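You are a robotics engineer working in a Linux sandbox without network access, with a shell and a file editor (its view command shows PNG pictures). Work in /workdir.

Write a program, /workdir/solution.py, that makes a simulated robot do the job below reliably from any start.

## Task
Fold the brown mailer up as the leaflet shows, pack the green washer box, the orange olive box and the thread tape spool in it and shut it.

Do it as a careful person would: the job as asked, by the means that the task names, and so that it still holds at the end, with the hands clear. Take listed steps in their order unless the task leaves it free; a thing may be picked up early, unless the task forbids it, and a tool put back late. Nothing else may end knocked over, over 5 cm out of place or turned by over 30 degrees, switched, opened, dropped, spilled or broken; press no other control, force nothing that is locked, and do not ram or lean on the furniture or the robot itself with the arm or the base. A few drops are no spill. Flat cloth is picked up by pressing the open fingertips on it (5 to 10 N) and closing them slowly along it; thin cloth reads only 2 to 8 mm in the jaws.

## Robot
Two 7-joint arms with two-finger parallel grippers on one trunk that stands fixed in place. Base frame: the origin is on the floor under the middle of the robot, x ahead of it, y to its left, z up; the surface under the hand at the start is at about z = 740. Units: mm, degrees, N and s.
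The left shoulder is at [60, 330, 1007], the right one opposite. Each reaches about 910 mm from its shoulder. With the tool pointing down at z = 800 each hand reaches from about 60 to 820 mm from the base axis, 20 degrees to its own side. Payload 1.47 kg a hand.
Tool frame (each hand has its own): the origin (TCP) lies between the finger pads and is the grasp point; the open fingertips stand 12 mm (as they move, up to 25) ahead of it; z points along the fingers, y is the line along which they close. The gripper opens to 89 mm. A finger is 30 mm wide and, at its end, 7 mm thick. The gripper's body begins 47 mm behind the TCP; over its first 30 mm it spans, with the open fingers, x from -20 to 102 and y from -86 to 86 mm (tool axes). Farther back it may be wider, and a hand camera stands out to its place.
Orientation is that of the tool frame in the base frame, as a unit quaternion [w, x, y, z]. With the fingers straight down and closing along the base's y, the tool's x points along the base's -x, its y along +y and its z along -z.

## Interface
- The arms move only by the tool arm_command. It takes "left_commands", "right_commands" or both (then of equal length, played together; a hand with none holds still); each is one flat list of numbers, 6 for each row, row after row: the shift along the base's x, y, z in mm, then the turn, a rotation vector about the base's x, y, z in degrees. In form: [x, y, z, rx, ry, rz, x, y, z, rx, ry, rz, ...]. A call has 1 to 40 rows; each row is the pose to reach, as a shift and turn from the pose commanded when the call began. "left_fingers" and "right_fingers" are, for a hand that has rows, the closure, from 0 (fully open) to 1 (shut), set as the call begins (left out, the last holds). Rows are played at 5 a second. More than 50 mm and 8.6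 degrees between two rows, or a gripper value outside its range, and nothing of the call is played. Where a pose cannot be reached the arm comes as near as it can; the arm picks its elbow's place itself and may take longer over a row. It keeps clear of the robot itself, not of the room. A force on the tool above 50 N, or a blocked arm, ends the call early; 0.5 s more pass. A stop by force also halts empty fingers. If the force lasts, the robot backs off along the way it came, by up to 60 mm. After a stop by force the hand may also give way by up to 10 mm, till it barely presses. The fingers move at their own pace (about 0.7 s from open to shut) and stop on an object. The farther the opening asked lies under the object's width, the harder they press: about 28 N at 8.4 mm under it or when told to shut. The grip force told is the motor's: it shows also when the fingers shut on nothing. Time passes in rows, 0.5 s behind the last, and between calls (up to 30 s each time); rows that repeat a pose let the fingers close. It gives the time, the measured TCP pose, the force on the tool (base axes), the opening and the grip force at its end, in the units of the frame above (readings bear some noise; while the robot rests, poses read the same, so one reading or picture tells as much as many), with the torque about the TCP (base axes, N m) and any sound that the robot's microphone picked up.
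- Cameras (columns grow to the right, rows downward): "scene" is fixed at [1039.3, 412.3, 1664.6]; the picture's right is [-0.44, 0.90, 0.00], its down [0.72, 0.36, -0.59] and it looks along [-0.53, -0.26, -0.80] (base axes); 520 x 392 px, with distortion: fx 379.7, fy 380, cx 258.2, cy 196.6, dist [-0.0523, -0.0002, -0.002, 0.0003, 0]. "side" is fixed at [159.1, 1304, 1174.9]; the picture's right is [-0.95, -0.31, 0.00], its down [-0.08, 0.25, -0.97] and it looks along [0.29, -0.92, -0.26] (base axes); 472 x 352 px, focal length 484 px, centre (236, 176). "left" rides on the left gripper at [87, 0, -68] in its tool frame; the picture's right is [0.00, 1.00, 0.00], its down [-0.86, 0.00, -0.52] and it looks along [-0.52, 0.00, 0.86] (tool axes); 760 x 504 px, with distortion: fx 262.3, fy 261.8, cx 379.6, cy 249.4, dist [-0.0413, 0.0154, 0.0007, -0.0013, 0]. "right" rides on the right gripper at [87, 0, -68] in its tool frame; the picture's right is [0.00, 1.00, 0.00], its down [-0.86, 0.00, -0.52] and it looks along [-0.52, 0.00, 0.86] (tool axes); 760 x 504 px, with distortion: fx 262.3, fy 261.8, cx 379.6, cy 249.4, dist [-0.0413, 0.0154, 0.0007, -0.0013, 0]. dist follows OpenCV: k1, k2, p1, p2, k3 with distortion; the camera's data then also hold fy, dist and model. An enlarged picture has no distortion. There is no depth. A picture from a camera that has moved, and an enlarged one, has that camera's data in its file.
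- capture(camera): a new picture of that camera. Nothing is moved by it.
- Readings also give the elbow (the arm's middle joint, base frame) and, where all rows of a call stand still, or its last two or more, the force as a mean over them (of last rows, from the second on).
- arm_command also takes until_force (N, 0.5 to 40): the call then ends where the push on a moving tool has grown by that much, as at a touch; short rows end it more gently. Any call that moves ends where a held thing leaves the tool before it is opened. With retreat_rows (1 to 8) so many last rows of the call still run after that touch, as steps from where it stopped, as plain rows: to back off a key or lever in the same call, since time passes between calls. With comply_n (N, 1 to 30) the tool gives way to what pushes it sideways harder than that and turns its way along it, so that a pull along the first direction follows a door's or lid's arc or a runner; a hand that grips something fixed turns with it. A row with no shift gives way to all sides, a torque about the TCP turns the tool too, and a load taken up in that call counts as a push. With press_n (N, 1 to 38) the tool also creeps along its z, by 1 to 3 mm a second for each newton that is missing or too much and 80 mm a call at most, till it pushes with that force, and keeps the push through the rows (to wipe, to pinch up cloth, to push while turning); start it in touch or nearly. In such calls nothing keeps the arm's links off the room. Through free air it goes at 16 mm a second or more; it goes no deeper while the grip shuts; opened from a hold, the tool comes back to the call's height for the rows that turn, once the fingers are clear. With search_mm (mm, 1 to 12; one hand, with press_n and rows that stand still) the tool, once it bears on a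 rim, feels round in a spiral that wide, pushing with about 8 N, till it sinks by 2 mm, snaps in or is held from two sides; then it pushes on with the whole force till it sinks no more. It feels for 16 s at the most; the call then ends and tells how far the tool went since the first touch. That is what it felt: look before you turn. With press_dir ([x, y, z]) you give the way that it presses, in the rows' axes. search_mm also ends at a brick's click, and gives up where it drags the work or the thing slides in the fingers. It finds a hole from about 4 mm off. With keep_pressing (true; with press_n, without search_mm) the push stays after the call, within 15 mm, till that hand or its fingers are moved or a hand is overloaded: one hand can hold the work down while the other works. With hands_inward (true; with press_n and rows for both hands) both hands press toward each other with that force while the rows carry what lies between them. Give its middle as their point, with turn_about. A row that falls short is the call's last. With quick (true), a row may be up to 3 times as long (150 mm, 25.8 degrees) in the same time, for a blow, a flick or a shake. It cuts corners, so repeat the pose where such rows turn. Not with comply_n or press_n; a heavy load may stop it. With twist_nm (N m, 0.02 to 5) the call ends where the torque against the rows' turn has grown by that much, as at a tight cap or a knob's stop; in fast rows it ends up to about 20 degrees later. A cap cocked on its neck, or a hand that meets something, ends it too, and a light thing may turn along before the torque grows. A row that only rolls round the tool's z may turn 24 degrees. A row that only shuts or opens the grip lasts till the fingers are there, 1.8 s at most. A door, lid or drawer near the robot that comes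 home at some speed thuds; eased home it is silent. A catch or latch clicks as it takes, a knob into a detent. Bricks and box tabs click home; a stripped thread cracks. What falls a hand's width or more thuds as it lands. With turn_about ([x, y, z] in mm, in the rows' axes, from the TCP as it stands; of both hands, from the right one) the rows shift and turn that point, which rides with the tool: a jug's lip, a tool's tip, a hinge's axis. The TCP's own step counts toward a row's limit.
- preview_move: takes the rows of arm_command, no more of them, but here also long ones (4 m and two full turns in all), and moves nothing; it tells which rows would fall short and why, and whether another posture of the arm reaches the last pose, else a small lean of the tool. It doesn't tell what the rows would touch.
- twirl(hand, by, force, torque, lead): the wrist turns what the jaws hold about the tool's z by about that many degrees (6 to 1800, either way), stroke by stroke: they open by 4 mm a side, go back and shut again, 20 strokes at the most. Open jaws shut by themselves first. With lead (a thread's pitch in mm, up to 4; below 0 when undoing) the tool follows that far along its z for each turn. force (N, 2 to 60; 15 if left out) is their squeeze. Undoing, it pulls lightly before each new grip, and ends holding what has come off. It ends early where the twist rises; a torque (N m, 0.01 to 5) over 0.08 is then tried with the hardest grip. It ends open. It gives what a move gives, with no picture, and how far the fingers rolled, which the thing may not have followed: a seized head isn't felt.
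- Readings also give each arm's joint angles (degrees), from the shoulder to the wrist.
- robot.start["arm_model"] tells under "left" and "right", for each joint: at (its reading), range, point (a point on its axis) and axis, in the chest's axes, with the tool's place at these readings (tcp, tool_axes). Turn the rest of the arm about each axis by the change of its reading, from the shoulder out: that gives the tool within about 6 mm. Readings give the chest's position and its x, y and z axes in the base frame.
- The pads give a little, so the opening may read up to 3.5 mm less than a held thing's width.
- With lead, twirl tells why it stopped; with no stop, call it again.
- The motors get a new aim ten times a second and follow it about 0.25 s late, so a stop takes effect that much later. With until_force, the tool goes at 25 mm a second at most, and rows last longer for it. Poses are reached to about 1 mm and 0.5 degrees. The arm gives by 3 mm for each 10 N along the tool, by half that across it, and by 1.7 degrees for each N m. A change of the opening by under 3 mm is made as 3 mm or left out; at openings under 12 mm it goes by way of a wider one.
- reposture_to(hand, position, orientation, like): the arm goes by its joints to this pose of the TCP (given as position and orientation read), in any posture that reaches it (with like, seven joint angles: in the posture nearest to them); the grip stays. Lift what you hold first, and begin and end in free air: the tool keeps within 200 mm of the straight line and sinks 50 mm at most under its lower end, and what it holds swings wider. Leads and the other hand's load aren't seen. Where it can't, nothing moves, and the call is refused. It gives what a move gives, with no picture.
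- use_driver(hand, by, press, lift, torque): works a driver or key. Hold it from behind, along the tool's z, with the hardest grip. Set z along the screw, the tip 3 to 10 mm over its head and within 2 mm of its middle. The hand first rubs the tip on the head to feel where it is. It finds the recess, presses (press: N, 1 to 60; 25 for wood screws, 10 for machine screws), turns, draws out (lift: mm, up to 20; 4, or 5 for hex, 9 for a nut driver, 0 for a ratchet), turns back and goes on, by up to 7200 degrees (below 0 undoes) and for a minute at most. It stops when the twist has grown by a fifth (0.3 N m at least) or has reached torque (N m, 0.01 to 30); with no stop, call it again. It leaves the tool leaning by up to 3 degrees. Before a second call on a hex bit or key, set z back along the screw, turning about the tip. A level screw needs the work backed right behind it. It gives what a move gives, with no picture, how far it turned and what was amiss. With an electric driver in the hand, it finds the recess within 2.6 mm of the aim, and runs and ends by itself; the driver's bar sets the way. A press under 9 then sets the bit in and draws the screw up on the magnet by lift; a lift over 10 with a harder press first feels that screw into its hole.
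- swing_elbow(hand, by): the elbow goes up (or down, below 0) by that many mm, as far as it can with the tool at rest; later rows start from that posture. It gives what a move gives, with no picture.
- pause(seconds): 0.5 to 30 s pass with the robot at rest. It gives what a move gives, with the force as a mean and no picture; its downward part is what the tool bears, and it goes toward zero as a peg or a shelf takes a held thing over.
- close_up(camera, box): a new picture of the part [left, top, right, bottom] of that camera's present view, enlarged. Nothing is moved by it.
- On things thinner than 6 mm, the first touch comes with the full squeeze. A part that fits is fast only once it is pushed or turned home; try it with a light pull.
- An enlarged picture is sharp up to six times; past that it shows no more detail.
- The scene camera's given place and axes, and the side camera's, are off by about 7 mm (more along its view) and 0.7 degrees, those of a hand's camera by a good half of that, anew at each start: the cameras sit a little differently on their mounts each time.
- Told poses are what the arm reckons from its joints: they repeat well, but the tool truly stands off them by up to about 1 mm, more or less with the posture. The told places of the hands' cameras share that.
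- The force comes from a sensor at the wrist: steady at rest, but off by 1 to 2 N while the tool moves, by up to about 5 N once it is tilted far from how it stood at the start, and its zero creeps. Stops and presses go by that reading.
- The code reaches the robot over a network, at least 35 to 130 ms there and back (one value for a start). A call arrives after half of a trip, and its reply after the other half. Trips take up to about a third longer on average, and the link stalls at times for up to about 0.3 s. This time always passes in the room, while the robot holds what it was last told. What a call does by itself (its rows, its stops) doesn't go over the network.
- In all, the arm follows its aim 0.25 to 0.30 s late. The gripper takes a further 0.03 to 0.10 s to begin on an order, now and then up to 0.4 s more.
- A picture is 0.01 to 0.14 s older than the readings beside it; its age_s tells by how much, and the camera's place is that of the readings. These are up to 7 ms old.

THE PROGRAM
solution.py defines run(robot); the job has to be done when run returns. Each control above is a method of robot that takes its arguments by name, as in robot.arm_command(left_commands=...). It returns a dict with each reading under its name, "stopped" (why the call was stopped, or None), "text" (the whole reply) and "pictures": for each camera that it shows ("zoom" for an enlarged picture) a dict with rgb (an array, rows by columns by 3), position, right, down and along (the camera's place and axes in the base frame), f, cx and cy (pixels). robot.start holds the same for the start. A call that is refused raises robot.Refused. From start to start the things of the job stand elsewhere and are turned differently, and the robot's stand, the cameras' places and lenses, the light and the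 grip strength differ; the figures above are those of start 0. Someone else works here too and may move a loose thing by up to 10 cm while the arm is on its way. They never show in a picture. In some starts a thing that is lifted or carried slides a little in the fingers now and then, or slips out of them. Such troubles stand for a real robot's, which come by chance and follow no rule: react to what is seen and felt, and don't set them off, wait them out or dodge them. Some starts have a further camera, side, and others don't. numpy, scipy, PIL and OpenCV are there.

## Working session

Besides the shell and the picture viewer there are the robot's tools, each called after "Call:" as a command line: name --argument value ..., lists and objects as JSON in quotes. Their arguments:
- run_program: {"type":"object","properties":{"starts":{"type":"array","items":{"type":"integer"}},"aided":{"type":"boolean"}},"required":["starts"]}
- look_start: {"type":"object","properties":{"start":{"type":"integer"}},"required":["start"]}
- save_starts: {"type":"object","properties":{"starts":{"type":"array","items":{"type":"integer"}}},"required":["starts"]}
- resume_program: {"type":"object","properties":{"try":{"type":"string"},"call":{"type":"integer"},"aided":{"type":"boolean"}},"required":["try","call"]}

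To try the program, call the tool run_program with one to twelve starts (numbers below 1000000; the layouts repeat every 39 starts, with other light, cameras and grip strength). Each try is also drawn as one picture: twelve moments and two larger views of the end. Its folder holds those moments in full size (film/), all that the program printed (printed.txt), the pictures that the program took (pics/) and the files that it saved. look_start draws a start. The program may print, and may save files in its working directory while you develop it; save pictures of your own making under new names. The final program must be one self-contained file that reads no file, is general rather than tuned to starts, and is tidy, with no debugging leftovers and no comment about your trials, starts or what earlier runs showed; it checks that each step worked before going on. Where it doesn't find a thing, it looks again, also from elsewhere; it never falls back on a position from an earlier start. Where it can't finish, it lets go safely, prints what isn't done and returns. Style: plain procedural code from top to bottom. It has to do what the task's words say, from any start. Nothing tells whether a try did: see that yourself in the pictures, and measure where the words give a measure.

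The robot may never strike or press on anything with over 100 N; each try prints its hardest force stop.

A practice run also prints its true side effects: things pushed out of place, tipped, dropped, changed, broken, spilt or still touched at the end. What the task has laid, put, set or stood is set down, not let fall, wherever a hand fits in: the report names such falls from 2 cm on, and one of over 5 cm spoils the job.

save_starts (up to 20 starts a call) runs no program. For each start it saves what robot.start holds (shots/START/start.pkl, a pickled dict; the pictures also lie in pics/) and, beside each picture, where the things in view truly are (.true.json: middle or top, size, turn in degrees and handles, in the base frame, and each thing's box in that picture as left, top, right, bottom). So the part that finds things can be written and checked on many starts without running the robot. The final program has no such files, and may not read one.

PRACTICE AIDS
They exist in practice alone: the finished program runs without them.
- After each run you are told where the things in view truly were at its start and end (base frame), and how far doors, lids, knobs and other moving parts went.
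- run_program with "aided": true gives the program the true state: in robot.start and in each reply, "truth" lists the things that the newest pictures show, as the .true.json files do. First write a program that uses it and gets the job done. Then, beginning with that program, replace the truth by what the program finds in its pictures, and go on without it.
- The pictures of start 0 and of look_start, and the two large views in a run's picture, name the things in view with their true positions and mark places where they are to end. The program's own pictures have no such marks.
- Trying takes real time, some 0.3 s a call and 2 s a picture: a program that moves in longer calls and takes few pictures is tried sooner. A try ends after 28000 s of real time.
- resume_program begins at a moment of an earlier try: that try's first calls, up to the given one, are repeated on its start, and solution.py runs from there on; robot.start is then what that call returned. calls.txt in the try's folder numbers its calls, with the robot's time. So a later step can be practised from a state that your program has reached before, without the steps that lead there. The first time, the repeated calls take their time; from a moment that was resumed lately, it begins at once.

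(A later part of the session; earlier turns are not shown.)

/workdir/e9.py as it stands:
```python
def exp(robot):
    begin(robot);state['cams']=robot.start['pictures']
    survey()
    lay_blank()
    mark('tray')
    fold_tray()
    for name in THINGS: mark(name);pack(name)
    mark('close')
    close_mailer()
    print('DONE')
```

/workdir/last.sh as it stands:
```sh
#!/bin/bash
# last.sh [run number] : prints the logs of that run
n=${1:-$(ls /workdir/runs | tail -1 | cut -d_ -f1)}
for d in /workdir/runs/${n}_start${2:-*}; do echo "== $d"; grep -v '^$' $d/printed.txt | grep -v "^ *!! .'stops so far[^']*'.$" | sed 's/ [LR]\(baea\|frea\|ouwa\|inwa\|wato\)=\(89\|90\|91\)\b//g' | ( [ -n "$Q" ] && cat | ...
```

```bash
cd /workdir && W=200 ./last.sh 039 16 | sed -n '/^#green/,$p'; grep -c OVERRIDE runs/039_*/printed.txt;  grep -h OVERRIDE runs/039_*/printed.txt | sed 's/  */ /g'; tail -qn 3010 runs/039_*/printed.txt | grep -h 'DONE\|FAILED'
```

```text
#green washer box call=186 t=371.8
@ green washer box t=382.9 | g [501 379 -62] s0.82 ERR [0. 1.] 1
grasped t=388.2 | l tip [-381.7 87. 8.7] err [-0.1 0.1 -0.1] 0.2d F [0. -0.1 -0.1] op 61.9
@ mailer t=395.5 match 0.92 [419.5 -3.5 -89.3] ERR [0.5 -0.2 0.3] li=-17
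set down t=405.4 | l tip [11.9 28.4 12.] err [0. 0. 0.] 0.0d F [-0.5 -0.1 0.9] op 61.9
green ANG bawa=89 frwa=89 li=-15 ([422.0, -3.0, 741.0], -90.0, 0)
#orange olive box call=208 t=408.5
@ orange olive box t=417.5 | o [654 258 176] s0.71 ERR [0. -1.] 1
grasped t=422.5 | l tip [-258.5 237.9 2.7] err [0.1 0.2 -0.3] 0.3d F [-0.1 -0.2 -0.1] op 42.0
 !! ['stopped in row 3 (left hand): the held thing left the tool; the commanded pose is now the measured one']
@ orange olive box t=429.2 | o [655 259 -2] s0.70 ERR [0. 0.] 0
grasped t=434.3 | l tip [-259.5 238.6 2.8] err [0.1 0.1 -0.2] 0.4d F [0.2 0.1 -0.2] op 42.4
@ mailer t=441.0 match 0.94 [422.1 -3.7 -89.4] ERR [0.5 -0.3 0.4] li=-17
set down t=449.3 | l tip [-43.7 -13.7 13.] err [0.3 0.2 0.5] 0.2d F [0.3 -0.3 -0.5] op 42.0
orange ANG bawa=89 frwa=89 li=-15 ([422.0, -3.0, 741.0], -90.0, 0)
#thread tape spool call=235 t=452.4
@ thread tape spool t=468.7 | t [534 -312 34] s0.80 ERR [0. 0.] -0
grasped t=474.4 | r tip [309.5 108.8 2.5] err [0. 0.3 -0.4] 0.2d F [0.2 0. 0.6] op 51.6
@ mailer t=479.6 match 0.95 [422.2 -2.9 -89.2] ERR [0.6 0.5 0.6] li=-17
set down t=488.0 | r tip [23.7 -18.1 9.5] err [0.7 -0.2 -0.6] 0.3d F [0.2 -0. 0.1] op 51.6
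thread ANG bawa=89 frwa=89 li=-15 ([422.0, -3.0, 741.0], -90.0, 0)
#close call=254 t=491.1
@ mailer t=494.1 match 0.96 [422.7 -3.1 -89.3] ERR [1.1 0.3 0.5] li=-17/-15
@ mailer t=498.3 match 0.95 [422.4 -2.8 -89.2] ERR [0.6 0.8 0.7] li=-17/-15
grip t=503.5 | r tip [90.4 -15.2 27.6] err [0.4 -0.2 -0.4] 0.3d F [0.1 -0.3 0.4] op 9.6
#tuck call=262 t=504.8
grip t=512.0 | l tip [-36.1 95.1 199.6] err [0.2 -0.5 0.5] 0.1d F [0.4 0.3 -0.6] op 2.9
@ mailer t=528.4 match 0.93 [414.8 0.2 -89.6] ERR [0.5 0.6 0.6] li=-18/-16 tufl=60
sweep ANG frwa=90 Lliwi=70 ([413.0, 0.0, 742.0], -89.0, 0)
sweep ANG frwa=90 Lliwi=131 li=-7 tufl=58 ([414.0, 0.0, 742.0], -90.0, 0)
hem t=548.0 | l tip [-42.1 46.7 123.8] err [-0.1 -0.4 -0.2] 0.2d F [0.3 0.4 -0.1] op 14.8
@ mailer t=557.8 match 0.89 [414.4 0.6 -89.8] ERR [0.1 0.5 0.3] li=-3/-4 tufl=57/57
sticks 1086.0 0.0
grip t=571.1 | l tip [-89.9 -14.8 27.6] err [-0. 0.3 -0.4] 0.3d F [1. -0.6 0.] op 9.6
#wing2 call=294 t=576.1
@ mailer t=583.3 match 0.98 [415.3 -0.2 -89.2] ERR [-0.3 -0.4 0.6] li=-3/-4 tufl=56
sweep ANG frwa=90 Lliwi=88 Rliwi=73 ([414.0, 0.0, 742.0], -91.0, 0)
sweep ANG frwa=90 Lliwi=88 li=-7 Rliwi=130 tufl=57 ([415.0, 0.0, 742.0], -90.0, 0)
hem t=602.4 | r tip [42.4 47.5 123.6] err [0.3 0.3 -0.4] 0.3d F [0.7 2.7 0.] op 14.4
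@ mailer t=612.0 match 0.92 [415.3 0.1 -89.7] ERR [0.6 0.2 0.4] li=-3/-4 tufl=57
sticks 1070.0 0.0
wings ANG frwa=90 Lliwi=88 Lwato=88 li=-4 Rliwi=88 tufl=57 ([415.0, 0.0, 741.0], -90.0, 0)
#shut call=314 t=616.0
@ mailer t=626.5 match 0.98 [415.1 0.3 -89.6] ERR [0.1 0.3 0.4] li=-3/-4 tufl=55/57
rim t=638.1 | l tip [-100.9 -8. 66.4] err [2.7 5.6 14.4] 1.3d F [-0.5 -1.8 25.8] op 52.0
 !! ['stopped in row 4 (right hand): the held thing left the tool; the commanded pose is now the measured one']
tucked t=656.2 | l tip [-101. -8. 67.] err [2.4 5.6 15.3] 1.5d F [0.3 0.3 0.9] op 49.9 | r tip [39.8 -23.5 104.3] err [0. 0. 0.] 0.0d F [1.1 -0.3 3.6] op 40.8
tucked ANG frwa=90 Lliwi=88 Lwato=88 li=56 Rliwi=88 tufl=103 ([421.0, 0.0, 741.0], -89.0, 0)
@ mailer t=670.2 match 0.96 [423.5 -1.6 -88.8] ERR [-0.5 0.4 0.4] li=33
end ANG Lliwi=88 Lwato=88 Rliwi=88 tufl=60 ([424.0, -2.0, 741.0], -89.0, 0)
@ mailer t=673.8 match 0.95 [423.2 -1.4 -88.8] ERR [-0.8 0.6 0.4] li=33/32 tufl=57/60
rim t=684.8 | l tip [-100.9 -8.5 66.4] err [2.8 5.1 14.3] 1.4d F [0. -2.9 24.6] op 52.4
tucked t=700.2 | l tip [-100.7 -8.3 66.1] err [2.9 5.3 14.2] 1.5d F [-0.3 -2.6 24.3] op 51.1 | r tip [42.1 -32. 88.3] err [0.1 0.2 0.7] 0.2d F [0.1 1.1 2.5] op 40.8
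tucked ANG frwa=89 Lliwi=89 Lwato=88 li=67 Rliwi=89 tufl=105 ([425.0, -2.0, 741.0], -89.0, 0)
shut t=706.5 | l tip [-100.8 -8.3 66.] err [2.8 5.3 14.1] 1.5d F [-0.4 -2.3 23.8] op 51.1 | r tip [41.9 -43.8 57.1] err [-0.1 -0.2 0.5] 0.2d F [-0.2 -0.1 2.2] op 61.9
 !! ['stopped in row 4 (left hand): the held thing left the tool; the commanded pose is now the measured one']
@ mailer t=715.1 match 0.97 [424. -1.8 -88.7] ERR [0. 0.2 0.2] li=96
end ANG Lliwi=89 Lwato=88 Rliwi=89 ([424.0, -2.0, 741.0], -89.0, 0)
DONE
runs/039_start0/printed.txt:1
runs/039_start12/printed.txt:5
runs/039_start16/printed.txt:0
runs/039_start2/printed.txt:0
runs/039_start20/printed.txt:0
runs/039_start28/printed.txt:1
runs/039_start38/printed.txt:0
runs/039_start7/printed.txt:0
@ mailer t=599.3 match 0.76 [436.7 1.1 -87.9] ERR [0.1 1.1 0.1] li=-18/-4 tufl=107/57 OVERRIDE
@ mailer t=275.7 match 0.92 [441.9 1.6 -88.9] ERR [4.2 2.7 0.1] frwa=70/70 bawa=59 li=-2 OVERRIDE
@ mailer t=279.8 match 0.92 [442. 1.6 -88.9] ERR [4.4 2.7 0.1] frwa=70/70 bawa=59/57 li=-2/-1 OVERRIDE
@ mailer t=725.6 match 0.66 [407.1 -15.3 -97.6] ERR [11.1 1.1 -5.7] li=10/1 OVERRIDE
@ mailer t=773.4 match 0.00 [397.1 -12.8 -91. ] ERR [ -7.9 39.2 -25. ] li=2 OVERRIDE
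@ mailer t=783.0 match 0.00 [405. -52. -66.] ERR [0. 0. 0.] li=2 tufl=83 OVERRIDE
@ mailer t=170.3 match 0.91 [370.7 12.1 -90.2] ERR [ 1. -4.5 0.6] OVERRIDE
DONE
FAILED the hand found nothing to press on
DONE
DONE
DONE
FAILED the lid does not stay shut
FAILED the left hand found no way to its next place
DONE
```

```bash
cd /workdir && wc -l core.py see.py lay.py fold.py dbg.py e9.py && cat core.py
```

```text
  278 core.py
  252 see.py
  257 lay.py
  483 fold.py
  134 dbg.py
   10 e9.py
 1414 total
import cv2
import numpy as np
from scipy.optimize import least_squares
from scipy.spatial.transform import Rotation

HANDS = ('left', 'right')
SIGN = {'left': -1, 'right': 1}
OTHER = {'left': 'right', 'right': 'left'}
X, Y, Z = np.eye(3)
TABLE = 740.0
CARD = 3.0

# The flat blank, about the middle of its base, x to its right and y toward the lid.
# A crease: the panel it hangs on, its outward direction and its distance from the middle.
CREASES = {'front wall': ('base', -Y, 56.5), 'back wall': ('base', Y, 56.5),
           'lid': ('back wall', Y, 125.6), 'tuck flap': ('lid', Y, 235.0)}
OUTLINES = {'base': [(-93.3, -56.5), (93.3, -56.5), (93.3, 56.5), (-93.3, 56.5)],
            'front wall': [(-90, -125.3), (90, -125.3), (90, -56.5), (-90, -56.5)],
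            'back wall': [(-90, 56.5), (90, 56.5), (90, 125.6), (-90, 125.6)],
            'lid': [(-82, 125.6), (82, 125.6), (82, 235), (-82, 235)],
            'tuck flap': [(-76, 235), (76, 235), (76, 286), (65, 297), (-65, 297), (-76, 286)]}
EAR = [(90, 59.6), (137.5, 59.6), (141.5, 63.5), (141.5, 108.4), (117.3, 121.9), (90, 123.6)]
WING = [(82, 128), (100.8, 133.6), (117, 145.4), (130.8, 160.6), (141, 175), (141, 207.4), (82, 228.4)]
for side, sign in SIGN.items():
    for part, parent, at, outline in (
            ('front ear', 'front wall', 90.0, [(x, -y) for x, y in EAR]),
            ('back ear', 'back wall', 90.0, EAR),
            ('outer wall', 'base', 93.3, [(93.3, -58), (162.4, -58), (162.4, 58), (93.3, 58)]),
            ('wall top', f'{side} outer wall', 162.4, [(162.4, -56), (169.1, -54), (169.1, 54), (162.4, 56)]),
            ('inner wall', f'{side} wall top', 169.1, [(169.1, -54), (237.5, -51), (237.5, 51), (169.1, 54)]),
            ('lid wing', 'lid', 82.0, WING)):
        CREASES[f'{side} {part}'] = parent, sign * X, at
        OUTLINES[f'{side} {part}'] = [(sign * x, y) for x, y in outline]

PIVOT = np.array([0, 55.0, 0])

# The things to pack: their length and width, and which of these the jaws span when packing.
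THINGS = {'green washer box': (62, 40), 'orange olive box': (56, 42), 'thread tape spool': (52, 52)}
SPANS = {'green washer box': 62, 'orange olive box': 42, 'thread tape spool': 52}
# Each is lowered at one place of the mailer and set down at the next; the hand leans clear of the lid and tilts clear of the side wall.
PLACES = {'green washer box': [(12, 27), (12, 32)], 'orange olive box': [(-42, -19), (-44, -14)], 'thread tape spool': [(23, -23), (23, -18)]}
LEANS = {'green washer box': (11, 0), 'orange olive box': (0, 15), 'thread tape spool': (0, -7)}
THING_HEIGHT = 16.0

SHOULDERS = {hand: np.array([60, -330 * sign, 1007.0]) for hand, sign in SIGN.items()}
LINKS = np.array([[0, 0, 0], [0, 0, 0], [0, 0, 293], [52.5, 0, 0], [-77.5, 0, 342.5], [0, 0, 0], [-76, 0, 97], [0, 0, 150]])
LIMITS = np.array([[-175, 175], [-116, 118], [-175, 175], [-3, 181], [-175, 175], [-95, 178], [-175, 175]])

CELL = 3.0
GRID = np.dstack(np.meshgrid(np.arange(150, 1000, CELL), np.arange(-750, 750, CELL), indexing='ij'))
RING = np.uint8(np.abs(np.hypot(*np.mgrid[-7:8, -7:8]) * CELL - 19) < 1.6)

state = {}
things = {}
aim = {}
fold = {}


class Failed(Exception):
    pass


# ---------------------------------------------------------------- geometry

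def sin(a):
    return np.sin(np.radians(a))


def cos(a):
    return np.cos(np.radians(a))


def wrap(angle):
    return (angle + 180) % 360 - 180


def heading(v):
    return np.degrees(np.arctan2(v[1], v[0]))


def unit(v):
    return np.asarray(v, float) / np.linalg.norm(v)


def rot(v):
    return cv2.Rodrigues(np.radians(np.asarray(v, float)))[0]


def rotvec(R):
    return Rotation.from_matrix(R).as_rotvec(degrees=True)


def pose(p, R=np.eye(3)):
    T = np.eye(4)
    T[:3, :3], T[:3, 3] = R, p
    return T


def lying(x, y, yaw, z=TABLE + CARD / 2):
    return pose([x, y, z], rot(Z * yaw))


def place_of(T):
    return np.array([T[0, 3], T[1, 3], heading(T[:3, 0])])


def apply(T, points):
    return np.asarray(points, float) @ T[:3, :3].T + T[:3, 3]


def turn_about(point, v):
    R = rot(v)
    return pose(point - R @ point, R)


def apart(A, B):
    """The distance and the angle between two poses."""
    return np.array([np.linalg.norm(B[:3, 3] - A[:3, 3]), np.linalg.norm(rotvec(B[:3, :3] @ A[:3, :3].T))])


def between(A, B, t):
    return pose(A[:3, 3] + (B[:3, 3] - A[:3, 3]) * t, rot(rotvec(B[:3, :3] @ A[:3, :3].T) * t) @ A[:3, :3])


def panel(name, angles={}, mailer=None):
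    """Takes flat-blank coordinates of a panel to the base frame."""
    if name == 'base':
        return state['mailer'] if mailer is None else mailer
    parent, out, at = CREASES[name]
    return panel(parent, angles, mailer) @ turn_about(out * at, np.cross(out, Z) * angles.get(name, fold[name]))


def tool(point, z, x, ahead=0.0):
    """The tool pose that points along z, its camera toward x, with the point that far ahead of the TCP."""
    z = unit(z)
    x = unit(x - z * (x @ z))
    return pose(np.asarray(point, float) - ahead * z, np.column_stack([x, np.cross(z, x), z]))


def on(name, point, z, x, angles={}, ahead=0.0):
    """A tool pose given in a panel's flat coordinates."""
    return panel(name, angles) @ tool(point, z, x, ahead)


def twist(hand, T):
    """How far a hand that points down has its camera turned from straight away from its shoulder."""
    return SIGN[hand] * wrap(heading(T[:3, 0]) - heading(T[:3, 3] - SHOULDERS[hand]))


def tips(opening):
    """How far the fingertips stand ahead of the TCP."""
    return 12 + 55 * (np.sqrt(1 - (opening / 110 - 0.15) ** 2) - 0.752)


def joints_for(hand, T, elbow=0.0, seeds=None):
    """Joint angles that reach a pose, and their margin to the limits."""
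    best = None
    for seed in seeds or [[35, 15, elbow, 100, 0, 65, roll] for roll in (0, 120, -120)]:
        q = np.array(seed, float)
        for _ in range(60):
            p, R, axes, points = SHOULDERS[hand], np.eye(3), [], []
            for i in range(7):
                p, axis = p + R @ LINKS[i], Y if i % 2 else Z * SIGN[hand]
                axes.append(R @ axis)
                points.append(p)
                R = R @ rot(axis * q[i])
            p = p + R @ LINKS[7]
            error = np.r_[(T[:3, 3] - p) / 300, np.radians(rotvec(T[:3, :3] @ (R * [-1, -1, 1]).T))]
            if np.linalg.norm(error) < 1e-4:
                break
            J = np.hstack([np.cross(axes, p - np.array(points)) / 300, axes]).T
            J[:, 2] = 0
            step = np.degrees(J.T @ np.linalg.solve(J @ J.T + 1e-3 * np.eye(6), error))
            q += step * min(1, 25 / np.abs(step).max())
        q[[0, 4, 6]] = wrap(q[[0, 4, 6]])
        margin = min((q - LIMITS[:, 0]).min(), (LIMITS[:, 1] - q).min()) - 1000 * np.linalg.norm(error)
        if best is None or margin > best[1]:
            best = q, margin
        if margin > 10:
            break
    return best


# ---------------------------------------------------------------- moving

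def where(hand):
    w, x, y, z = state['reply'][hand + '_orientation']
    return pose(state['reply'][hand + '_position'], Rotation.from_quat([x, y, z, w]).as_matrix())


def opening(hand):
    return state['reply'][hand + '_opening']


def force(hand):
    reply = state['reply']
    return np.array(reply.get(hand + '_mean force', reply[hand + '_wrist_force']))


def move(paths, mm=40.0, deg=8.0, jaws={}, rest=0, holding=False, **options):
    """Plays the hands' paths together, that fast a row; jaws are openings. Returns why it stopped, if it did."""
    paths = {h: [aim[h]] + (list(p) if isinstance(p, list) else [p]) for h, p in paths.items()}
    rows = {h: [] for h in paths}
    for i in range(1, max(map(len, paths.values()))):
        legs = {h: (p[min(i, len(p)) - 1], p[min(i, len(p) - 1)]) for h, p in paths.items()}
        count = int(np.ceil(max(max(*apart(A, B) / [mm, deg], 1) for A, B in legs.values()) - 1e-6))
        for h, (A, B) in legs.items():
            rows[h] += [between(A, B, (k + 1) / count) for k in range(count)]
    rows = {h: r + r[-1:] * rest for h, r in rows.items()}
    while any(rows.values()):
        count = min([40] + [k for h, r in rows.items() for k, T in enumerate(r) if apart(aim[h], T)[1] > 165])
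        call = {h + '_fingers': float(np.clip(1 - w / 88.8, 0, 1)) for h, w in jaws.items()}
        for h, r in rows.items():
            call[h + '_commands'] = [round(float(v), 3) for T in r[:count]
                                     for v in (*(T[:3, 3] - aim[h][:3, 3]), *rotvec(T[:3, :3] @ aim[h][:3, :3].T))]
        reply = state['reply'] = state['robot'].arm_command(**call, **options)
        why = reply['stopped'] or ('out of reach' if 'out of reach' in reply['text'] else None)
        note(reply)
        state['clicks'] += reply['text'].count('click')
        for h, r in rows.items():
            aim[h] = where(h) if why or 'press_n' in options else r[:count][-1]
        if why and 'left the tool' in why and not holding:
            done = max(0, int(why.split('row ')[1].split()[0]) - 2)
            return move({h: r[done:] for h, r in rows.items()}, **options)
        if why:
            return why
        rows, jaws = {h: r[count:] for h, r in rows.items()}, {}
    return None


def go(paths, **options):
    """A move that has to arrive."""
    why = move(paths, **options)
    if why:
        raise Failed(f'a move was cut short: {why}')


def set_jaws(hand, width):
    go({hand: aim[hand]}, jaws={hand: width}, rest=3)


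def shifted(T, x=0.0, y=0.0, z=0.0):
    """A pose, shifted along the mailer's axes."""
    return pose(state['mailer'][:3, :3] @ [x, y, z]) @ T


def swing_to(hand, T, width=None):
    """Goes by the joints to a pose in free air, in a posture that leaves room for what follows."""
    x, y, z, w = Rotation.from_matrix(T[:3, :3]).as_quat().tolist()
    for elbow in (0, 0, 25, -25):
        q = np.clip(joints_for(hand, T, elbow)[0], LIMITS[:, 0], LIMITS[:, 1])
        try:
            reply = state['robot'].reposture_to(hand=hand, position=T[:3, 3].tolist(), orientation=[w, x, y, z], like=q.tolist())
            break
        except state['robot'].Refused:
            show('REFUSED', hand, True)
            move({hand: pose([0, -70 * SIGN[hand], 35]) @ aim[hand]})
    else:
        raise Failed(f'the {hand} hand found no way to its next place')
    state['reply'] = reply
    note(reply)
    aim[hand] = where(hand) if reply['stopped'] else T
    if reply['stopped']:
        raise Failed(f"a swing was cut short: {reply['stopped']}")
    if width is not None and abs(opening(hand) - width) > 1.5:
        set_jaws(hand, width)


def swing_both(poses, width):
    for hand in sorted(HANDS, key=lambda h: -apart(poses[h], aim[OTHER[h]])[0]):
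        swing_to(hand, poses[hand])
    go(poses, jaws={h: width for h in HANDS}, rest=3)


def begin(robot):
    state.update(robot=robot, reply=robot.start, clicks=0, casts={}, mounts={h: np.zeros(6) for h in HANDS})
    aim.update({h: where(h) for h in HANDS})
    fold.update({name: 0.0 for name in CREASES})
```

```bash
cd /workdir && cat fold.py
```

```text
# ---------------------------------------------------------------- front and back wall

def grips(hand, thickness=CARD):
    """Shuts the jaws and tells whether they hold card of that thickness."""
    set_jaws(hand, 0)
    show('grip', hand)
    return thickness - 2 < opening(hand) < thickness + 4


def take_hold(hand, what, path, width, *free, thickness=CARD):
    """Comes in along a path and grips the card; while the mailer stands loose, the other hand's camera watches it."""
    loose = not 1 < opening(OTHER[hand]) < 14
    for attempt in range(3):
        if loose or attempt:
            look_at_mailer(OTHER[hand] if loose else hand, *free)
        swing_to(hand, path()[0], width)
        if loose:
            look_at_mailer(OTHER[hand], *free)
        go({hand: path()}, mm=18)
        if grips(hand, thickness):
            return
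        set_jaws(hand, width)
        go({hand: path()[::-1]}, mm=18)
    raise Failed(f'the {what} could not be gripped')


def let_go(hand):
    set_jaws(hand, 45)
    go({hand: [shifted(aim[hand], z=75), shifted(aim[hand], x=SIGN[hand] * 150, z=105)]})


def slide_mailer(hand, spot):
    """Slides the mailer over the table with the hand that holds it."""
    go({hand: spot @ np.linalg.inv(state['mailer']) @ aim[hand]}, mm=8, deg=2, rest=1)
    state['mailer'] = spot


def bear_down(hand, newtons):
    """Lowers the fingertips onto the card and leaves them pressing straight down."""
    go({hand: aim[hand]}, rest=2)
    idle = force(hand)
    if not move({hand: shifted(aim[hand], z=-20)}, mm=2, until_force=3):
        raise Failed('the hand found nothing to press on')
    outward = unit((aim[hand][:3, 3] - SHOULDERS[hand]) * [1, 1, 0])
    error = -newtons * Z
    for _ in range(4):
        go({hand: pose(error * [0.25, 0.25, 0.42] + 0.12 * error[2] * outward) @ aim[hand]}, mm=4, rest=2)
        error = force(hand) - idle - newtons * Z
        if np.linalg.norm(error[:2]) < 2 and abs(error[2]) < 0.2 * newtons:
            break


def front_grip(x, camera, angle=90.0, out=0.0):
    return on('front wall', [x, -116.5, 0], Y, camera * X, {'front wall': angle}, out)


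def raise_front():
    """While the left hand holds the back wall down, the right one lifts the rest like a book's cover, then lays the base back."""
    def book(angle):
        return state['mailer'] @ turn_about([0, 56.5, 0], -X * angle)

    def ramp(angle, depth):
        along = np.array([0, cos(max(60, angle)), -sin(max(60, angle))])
        edge = apply(np.linalg.inv(state['mailer']) @ book(angle), [35, -125.3, -CARD / 2])
        return on('base', edge + np.cross(X, along) * 30, along, -X, ahead=tips(60) - depth)

    def gripped(angle, front):
        return book(angle) @ np.linalg.inv(state['mailer']) @ front_grip(35, -1, front)

    hold = on('base', [-30, 95, 12], [0, -sin(20), -cos(20)], Y, ahead=tips(60))
    swing_to('left', shifted(hold, z=45), 60)
    go({'left': hold})
    bear_down('left', 22)
    swing_to('right', shifted(ramp(0, 15), y=-15, z=80), 60)
    find_mailer(look('right'))
    go({'right': [shifted(ramp(0, 15), y=-12), ramp(0, 15)]}, mm=15)
    for a, b in ((0, 10), (10, 30), (30, 60)):
        go({'right': [ramp(t, 15 + t / 5) for t in np.linspace(a, b, 6)]}, mm=12, rest=1)
    go({'right': gripped(66, 0)}, jaws={'right': 0}, mm=4, rest=3)
    show('gripped')
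    if opening('right') < 1:
        raise Failed('the front wall is not in the jaws')
    go({'right': [gripped(a, 0) for a in np.linspace(66, 90, 5)]}, mm=15)
    go({'right': [gripped(a, 90 - a) for a in np.linspace(90, 50, 6)]}, mm=15)
    go({'left': shifted(aim['left'], z=15)})
    go({'left': [shifted(aim['left'], z=40), shifted(aim['left'], x=-230, z=120)]})
    go({'right': [gripped(a, 90 - a) for a in np.linspace(50, 0, 8)]}, mm=12)
    show('down', 'right')
    fold.update({'front wall': 90, 'back wall': 38})


def crease_walls():
    """Folds both walls well past upright, so that they spring back to nearly that; the back one is turned by a wing."""
    def wing(wall, lid, out=0.0, raised=0.0):
        hinge = state['mailer'] @ turn_about([0, -56.5, 0], X * raised) @ np.linalg.inv(state['mailer'])
        return hinge @ on('lid', [-126, 192, 0], [cos(25), -sin(25), 0], -Y, {'back wall': wall, 'lid': lid}, out)

    slide_mailer('right', work_spot(-20, 8))
    go({'right': [front_grip(35, -1, a) for a in np.linspace(90, 138, 6)]}, mm=12, rest=1)
    go({'right': [front_grip(35, -1, a) for a in np.linspace(138, 50, 10)]}, mm=12)
    fold['front wall'] = 50
    look_at_mailer('left', 'back wall')
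    take_hold('left', 'wing', lambda: [wing(fold['back wall'], 0, out) for out in (70, 0)], 45, 'back wall')
    now = fold['back wall']
    for a, b in ((now, 90), (90, 120), (120, 148)):
        go({'left': [wing(t, np.interp(t, [100, 148], [0, -20]), 0, np.interp(t, [now, now + 25], [0, 2]))
                     for t in np.linspace(a, b, 6)]}, mm=12, rest=2)
    show('page')
    snap('page')
    go({'left': [wing(t, -6, 0, 1) for t in np.linspace(135, 76, 8)]}, mm=12)
    set_jaws('left', 45)
    go({'left': wing(76, -6, 80), 'right': [front_grip(35, -1, a) for a in np.linspace(50, 77, 4)]}, mm=20)
    slide_mailer('right', work_spot())
    let_go('right')
    fold.update({'front wall': 72, 'back wall': 62, 'lid': -6})


# ---------------------------------------------------------------- ears

def hold_front(hand):
    s = SIGN[hand]
    take_hold(hand, 'front wall', lambda: [front_grip(s * 42, s, min(90, fold['front wall'] + 15), out) for out in (75, 0)],
              60, 'front wall', 'back wall', 'lid')
    go({hand: front_grip(s * 42, s)}, mm=10)
    fold['front wall'] = 90
    if (apart(state['mailer'], work_spot()) > [15, 4]).any():
        slide_mailer(hand, work_spot())
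    look_at_mailer(OTHER[hand], 'back wall')


def peg(hand, wall, angle, radius):
    """The pose in which the shut fingers bear an ear to that angle."""
    s, (_, up, at) = SIGN[hand], CREASES[wall + ' wall']
    slope, height, camera, swings = (34, 30, -Y, [-10, -5, 15, 35]) if wall == 'back' else (60, 26, s * X, [-10, 0, 10, 20])
    swing = np.interp(angle, [-25, 0, 60, 160], swings)
    T = tool(np.zeros(3), -cos(slope) * (s * cos(swing) * X - sin(swing) * up) - sin(slope) * Z, camera)
    lean = np.interp(angle, [-34, 0], [58, 72]) if wall == 'back' else 90
    W = panel(wall + ' wall', {wall + ' wall': lean}, np.eye(4))
    face = W[:3, :3] @ [s * sin(angle), 0, -cos(angle)]
    point = apply(W, np.array([s * (90 + radius * cos(angle)), 0, radius * sin(angle)]) + up * (at + height))
    T[:3, 3] = point + face * (5.5 + np.abs(face @ T[:3, :2]) @ [11, 2]) - T[:3, 2] * (tips(0) - 4)
    T[2, 3] += max(0, 21 - apply(T, [0, 0, tips(0)])[2])
    return state['mailer'] @ T


def fold_ears(hand):
    s = SIGN[hand]
    for wall, top in (('back', 160), ('front', 155)):
        start, last = peg(hand, wall, -34, 41), peg(hand, wall, 70, 36)
        swing_to(hand, shifted(start, x=s * 55, z=70), 0)
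        go({hand: [shifted(start, x=s * 45, z=10), start]}, mm=20)
        go({hand: [peg(hand, wall, a, np.interp(a, [30, 90], [40, 34])) for a in np.linspace(-12, top, 15)]}, mm=10, rest=2)
        show('ear', hand)
        go({hand: [peg(hand, wall, a, 34) for a in np.linspace(top, 85, 6)]
            + [last, shifted(last, x=s * 50, z=20), shifted(last, x=s * 70, z=90)]}, mm=15)
        fold[f'{hand} {wall} ear'] = 76


def pinch_ears(hand):
    """Takes both ears of a side together and pushes them down, which stands both walls upright."""
    def pads(y, z, tilt, out=0.0):
        return on('base', [SIGN[hand] * 90.5, y, z], [0, sin(tilt), -cos(tilt)], -Y, ahead=tips(0) + out)

    take_hold(hand, 'ears', lambda: [pads(15, 31, 30, out) for out in (90, 0)], 40, 'back wall')
    for y, z, tilt in ((6, 13, 15), (-1, 2, 0), (-5, -5, 0), (-7, -9, 0), (-8, -12, 0), (-9, -15, 0)):
        go({hand: shifted(pads(y, z, tilt), x=SIGN[hand] * 2)}, mm=3, deg=4, rest=2)
        tip = apply(np.linalg.inv(state['mailer']) @ where(hand), tips(0) * Z)
        if force(hand)[2] > 35 or tip[2] < 3:
            break
    show('pushed', hand)
    snap('pushed')
    go({hand: pads(tip[1], tip[2] + 1, 0)}, mm=4, rest=2)
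    show('settled', hand)
    fold.update({'back wall': 90, f'{hand} back ear': 90, f'{hand} front ear': 90})


def open_lid_wide():
    """Bends the lid back, out of the hands' way."""
    def push(angle):
        point = apply(panel('lid', {'lid': angle}, np.eye(4)), [-45, 218, 2])
        return on('base', point, [0.2, 0.38, -0.9], -Y, ahead=tips(0) - 3.5) @ pose(13 * X)

    clear = shifted(push(20), x=-60, z=100)
    swing_to('left', clear, 0)
    go({'left': push(20)})
    go({'left': [push(a) for a in (0, -25, -47, -25, 0)]}, mm=12)
    go({'left': [push(20), clear]})
    fold['lid'] = -12


# ---------------------------------------------------------------- side walls

def roll_side(hand):
    """The other hand lifts the mailer to let the open jaws under a side; they roll it up over the ears and squeeze it home."""
    s, holder = SIGN[hand], OTHER[hand]

    def jaws(x, z, slope, width=60):
        inward = np.array([-s * sin(slope), 0, cos(slope)])
        along = np.array([-s * cos(slope), 0, -sin(slope)]) * cos(6) + Y * sin(6)
        return on('base', np.array([s * x, -27, z]) + inward * width / 2, along, Y, ahead=tips(width))

    level = aim[holder]
    swing_to(hand, jaws(300, 90, 20), 60)
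    go({holder: shifted(level, z=116), hand: jaws(300, 30, 20)}, mm=15)
    go({hand: [jaws(270, 22, 20), jaws(232, 22, 20)]}, mm=15)
    go({holder: [shifted(level, z=95), level], hand: [aim[hand], jaws(208, 22, 20)]}, mm=12)
    snap('down')
    for path in ([(165, 22, 20), (142, 32, 20), (125, 52, 20), (96.5, 57, 20)], [(96.5, 56, 40), (96, 53, 55), (96, 47, 68), (96, 42, 90)]):
        go({hand: [jaws(*p) for p in path]}, mm=8, deg=4, rest=2)
        snap('plough')
    for width, z in ((46, 32), (36, 15)):
        go({hand: jaws(96, z, 90, width)}, jaws={hand: width}, mm=6, rest=1)
    go({hand: jaws(94.8, 15, 90, 9.7)}, jaws={hand: 0}, rest=5)
    snap('squeezed')
    if not 7 < opening(hand) < 13:
        raise Failed('the side wall is not in the jaws')
    clicks = state['clicks']
    for depth in (-2, -7, -7):
        go({hand: jaws(94.8, depth, 90, 9.7)}, mm=3, rest=2)
        show('dragged', hand)
        go({hand: jaws(94.8, 10, 90, 9.7)}, mm=4, rest=1)
        go({hand: jaws(94.8, 9, 90, 9.7)}, jaws={hand: 24}, rest=3)
        if not grips(hand, 9):
            raise Failed('the side wall is not in the jaws')
        if state['clicks'] > clicks:
            break
    fold.update({f'{hand} {part}': 90 for part in ('outer wall', 'wall top', 'inner wall', 'front ear', 'back ear')})


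def seat_walls():
    """Presses both side walls down, so that their tabs sit fully in the slots."""
    def spot(hand, x, height):
        return on('base', [SIGN[hand] * x, -12, 71 + height], -Z, SIGN[hand] * X, ahead=tips(30))

    swing_both({h: spot(h, 150, 70) for h in HANDS}, 30)
    go({h: [spot(h, 90, 25), spot(h, 90, 4)] for h in HANDS}, mm=20)
    go({h: aim[h] for h in HANDS}, rest=12, press_n=22)
    show('seated')
    go({h: [spot(h, 90, 30), spot(h, 200, 90)] for h in HANDS})


def fold_tray():
    raise_front()
    snap('raised')
    crease_walls()
    snap('walls')
    hold_front('right')
    fold_ears('left')
    let_go('right')
    hold_front('left')
    fold_ears('right')
    snap('ears')
    pinch_ears('right')
    let_go('left')
    open_lid_wide()
    snap('pinched')
    roll_side('left')
    snap('left')
    set_jaws('right', 30)
    go({'right': shifted(aim['right'], z=110)})
    roll_side('right')
    go({h: aim[h] for h in HANDS}, jaws={h: 30 for h in HANDS}, rest=3)
    go({h: [shifted(aim[h], z=90), shifted(aim[h], SIGN[h] * 120, -30, 170)] for h in HANDS})
    snap('right')
    look_at_mailer('right', 'lid')
    seat_walls()
    snap('tray')


# ---------------------------------------------------------------- packing

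def in_tray(x, y, height, width, lean=0.0, tilt=0.0):
    """The pose that holds a thing that high over the mailer's floor."""
    lift = CARD / 2 + 4.5 + 12 * sin(lean) + width / 2 * sin(abs(tilt))
    return on('base', [x, y, lift + height], rot(Y * tilt) @ [0, sin(lean), -cos(lean)], -Y, ahead=tips(width))


def carry(hand, place, turned):
    """Takes the hand on its level to a place and to that twist; returns why it stopped, if it did."""
    start, path = aim[hand], []
    for share in np.linspace(0, 1, 9)[1:]:
        T = pose(share * (place - start[:3, 3]) * [1, 1, 0]) @ start
        turn = SIGN[hand] * (np.interp(share, [0, 1], [twist(hand, start), turned]) - twist(hand, T))
        path.append(turn_about(T[:3, 3], Z * turn) @ T)
    return move({hand: path}, mm=35, holding=True)


def is_inside(name):
    return things[name] is not None and (np.abs(apply(np.linalg.inv(state['mailer']), [*things[name][:2], TABLE])[:2]) < [75, 45]).all()


def put_in(hand, name):
    """Carries a thing low round the mailer's side and sets it down inside; if it slips on the way, its place is unknown."""
    s, (down, end), (lean, tilt) = SIGN[hand], PLACES[name], LEANS[name]
    low = in_tray(*down, 0, SPANS[name], lean, tilt)
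    beside = in_tray(s * 150, -15, 92, SPANS[name], lean)
    x, y, _ = apply(np.linalg.inv(state['mailer']), aim[hand][:3, 3])
    things[name] = None
    for stop in [(s * 280, y, 0)] * int(s * x < 250 and y > 50) + [(s * 280, -20, 0)]:
        if carry(hand, apply(state['mailer'], stop), twist(hand, beside)):
            return
    before = state['mailer']
    look_at_mailer(OTHER[hand], 'lid')
    beside, low = (state['mailer'] @ np.linalg.inv(before) @ T for T in (beside, low))
    if move({hand: [beside, shifted(low, z=92)]}, mm=25, holding=True) or not set_down(hand, low, 8, *np.subtract(end, down)):
        go({hand: [shifted(aim[hand], z=max(0, beside[2, 3] - aim[hand][2, 3])), in_tray(0, 5, 105, 80, 4)]}, mm=25)
        set_jaws(hand, 80)
        things[name] = find_thing(name, look(hand), TABLE + CARD)
        check(name)
    else:
        things[name] = place_of(state['mailer'] @ lying(*end, 0))
        go({hand: shifted(aim[hand], z=92)}, mm=25)


def pack(name):
    for attempt in range(7):
        look_for(name)
        if is_inside(name):
            snap(name[:6], size=130)
            return
        watcher = OTHER[hand_for(name)]
        rise(watcher)
        swing_to(watcher, viewpoint(watcher), 80)
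        if grasp_pose(name, hand_for(name), True) is None:
            put_aside(name, state['mailer'])
        elif hand := pick_up(name, packing=True):
            put_in(hand, name)
    raise Failed(f'the {name} could not be packed')


# ---------------------------------------------------------------- wings, tuck flap and lid

def wall_grip(hand, out=0.0):
    return on('base', [SIGN[hand] * 90, -15, 28], [0, sin(22), -cos(22)], -Y, ahead=tips(9) + out)


def hold_wall(hand):
    def path():
        return [shifted(wall_grip(hand, 110), x=SIGN[hand] * 90), wall_grip(hand, 80), wall_grip(hand)]

    take_hold(hand, 'side wall', path, 34, 'lid', thickness=9)


def let_go_wall(hand):
    set_jaws(hand, 30)
    go({hand: [wall_grip(hand, 70), shifted(wall_grip(hand, 110), x=SIGN[hand] * 90)]}, mm=25)


def crease_tuck(hand):
    """Folds the tuck flap only so far that it still springs against the front wall, which keeps the lid shut."""
    s = SIGN[hand]

    def grip(angle, out=0.0):
        return on('tuck flap', [s * 60, 270, 0], [-s * cos(20), -sin(20), 0], -Y, {'tuck flap': angle}, out)

    take_hold(hand, 'tuck flap', lambda: [grip(0, 70), grip(0)], 60, 'lid')
    go({hand: [grip(a) for a in np.linspace(0, 112, 12)]}, mm=15, rest=2)
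    go({hand: [grip(a) for a in np.linspace(112, 62, 6)]}, mm=15)
    set_jaws(hand, 45)
    go({hand: grip(62, 90)})
    fold['tuck flap'] = 60


def sticks_out(hand):
    """Whether this side's wing is seen beside the lid, where a folded one leaves the table bare."""
    view, name = look_at_mailer(hand, 'lid', 'tuck flap', first=28), f'{hand} lid wing'
    model = [project(view, body) for body in slabs(panels_at(place_of(state['mailer']), ()))]
    wing = [project(view, apply(panel(name, {name: 30}), np.c_[OUTLINES[name], np.zeros(len(WING))]))]
    beside = covered(view['card'].shape, wing) * (1 - cv2.dilate(covered(view['card'].shape, model), np.ones((7, 7))))
    print('sticks', beside.sum(), (beside * view['card']).sum())
    return (beside * view['card']).sum() > 0.3 * beside.sum() + 20


def crease_wing(hand):
    """Sweeps a wing round onto the lid with the open jaws and squeezes it nearly flat, so that it springs back to square."""
    s = SIGN[hand]

    def jaws(x, z, swing, width):
        normal = np.array([s * sin(swing), 0, cos(swing)])
        along = np.array([-s * cos(swing), 0, sin(swing)]) * cos(25) - Y * sin(25)
        return on('lid', np.array([s * x, 181, z]) - normal * width / 2, along, -Y, ahead=tips(width))

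    look_at_mailer(hand, 'lid', 'tuck flap')
    for attempt in range(3):
        swing_to(hand, shifted(jaws(220, -50, 28, 66), z=50), 66)
        go({hand: [jaws(190, -40, 28, 66), jaws(136, -20, 28, 66)]}, mm=25)
        # The lid gives way till it is just past upright; only there does it resist more than the wing.
        fold['lid'] = max(fold['lid'], 4 + 3 * attempt)
        for path in ([(136, 0, 28), (134, 17, 28), (121, 39, 28), (103, 49, 28)], [(82, 50, 28), (62, 45, 18), (44, 36, 0)]):
            go({hand: [jaws(*p, 66) for p in path]}, mm=10, rest=1)
            snap('sweep', size=150)
        for width in (38, 14):
            go({hand: jaws(42, width - 1.5, 0, width)}, jaws={hand: width}, mm=4, rest=2)
        show('hem', hand)
        go({hand: jaws(58, 30, 0, 36)}, jaws={hand: 36}, mm=6, rest=1)
        go({hand: [jaws(x, z, 0, 36) for x, z in ((75, 34), (100, 32), (220, 20))]}, mm=15)
        fold[f'{hand} lid wing'] = 90
        if not sticks_out(hand):
            return
    raise Failed(f'the {hand} wing could not be folded')


def hold_rim(hand):
    s = SIGN[hand]

    def rim(x, z):
        return on('base', [s * x, -8, z], [-s * sin(18), 0, -cos(18)], s * X, ahead=tips(50))

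    swing_to(hand, rim(200, 140), 50)
    look_at_mailer(OTHER[hand], 'lid', 'tuck flap')
    go({hand: [rim(111, 94), rim(101, 75)]}, mm=20)
    bear_down(hand, 26)
    show('rim', hand)


def straddle(lid, tuck, width, pitch=None, reach=None):
    """Fingertips either side of the tuck flap's crease; pitch leaves the lid's finger free, reach the flap's."""
    L, F = (panel(name, {'lid': lid, 'tuck flap': tuck}, np.eye(4)) for name in ('lid', 'tuck flap'))
    front = apply(F, [42, 265, -2])
    if pitch is None:
        backs = apply(L, [[42, y, -2] for y in np.arange(160, 235, 0.25)])
        across = unit(backs[np.argmin(np.abs(np.linalg.norm(backs - front, axis=1) - width))] - front)
    else:
        across = np.array([0, cos(pitch), sin(pitch)])
    if reach is not None:
        front = apply(L, [42, 235 - reach, -2]) - across * width
    return on('base', front + across * width / 2, np.cross(across, X), -X, ahead=tips(width) - 1.5)


def shut_lid(hand):
    """Brings the lid down with the tuck flap pinched in, lets the flap go behind the front wall and presses the lid home."""
    def part(path, **options):
        return move({hand: path}, mm=8, deg=5, rest=1, **options)

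    lid, tuck = fold['lid'], fold['tuck flap']
    first = straddle(lid, tuck, 66, max(-20, lid - 48)) if lid < 65 else straddle(lid - 8, 90, 62, 20, 38)
    go({hand: shifted(aim[hand], z=60)})
    swing_to(hand, shifted(first, z=70), 66)
    part([shifted(first, z=35), first] + [straddle(a, tuck + 4, 66, -20) for a in (14, 28) if a > lid])
    if lid < 65:
        part([straddle(max(lid, 30), 68, 40)], jaws={hand: 40})
        path = [(37, 85), (44, 102), (49, 113), (56, 114), (63, 111), (69, 106)]
        stopped = part([straddle(max(lid, a), b, 40) for a, b in path], until_force=18)
        show('tucked')
        snap('tucked', size=150)
        if stopped:
            part([straddle(50, 100, 40)])
            part([straddle(48, 70, 66, 0)], jaws={hand: 66})
            return
        part([straddle(70, 100, 62, 20, 38)], jaws={hand: 62})
    part([straddle(a, 90, 62, 20, 38) for a in (77, 84, 92) if a > lid], until_force=15)
    show('shut')
    fold.update({'lid': 90, 'tuck flap': 90})


def close_mailer():
    for hand in HANDS:
        rise(hand)
    hold_wall('right')
    slide_mailer('right', work_spot(0, 7))
    mark('tuck')
    crease_tuck('left')
    crease_wing('left')
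    hold_wall('left')
    let_go_wall('right')
    slide_mailer('left', work_spot(-45, -9))
    mark('wing2')
    crease_wing('right')
    let_go_wall('left')
    snap('wings', size=150)
    mark('shut')
    for attempt in range(3):
        hold_rim('left')
        shut_lid('right')
        go({h: shifted(aim[h], y=-5 * (h == 'right'), z=30) for h in HANDS}, mm=10)
        go({'left': shifted(aim['left'], x=-120, z=60), 'right': shifted(aim['right'], z=80)})
        look_at_mailer('right', 'lid')
        snap('end', size=150)
        if fold['lid'] > 86:
            return
    raise Failed('the lid does not stay shut')
```

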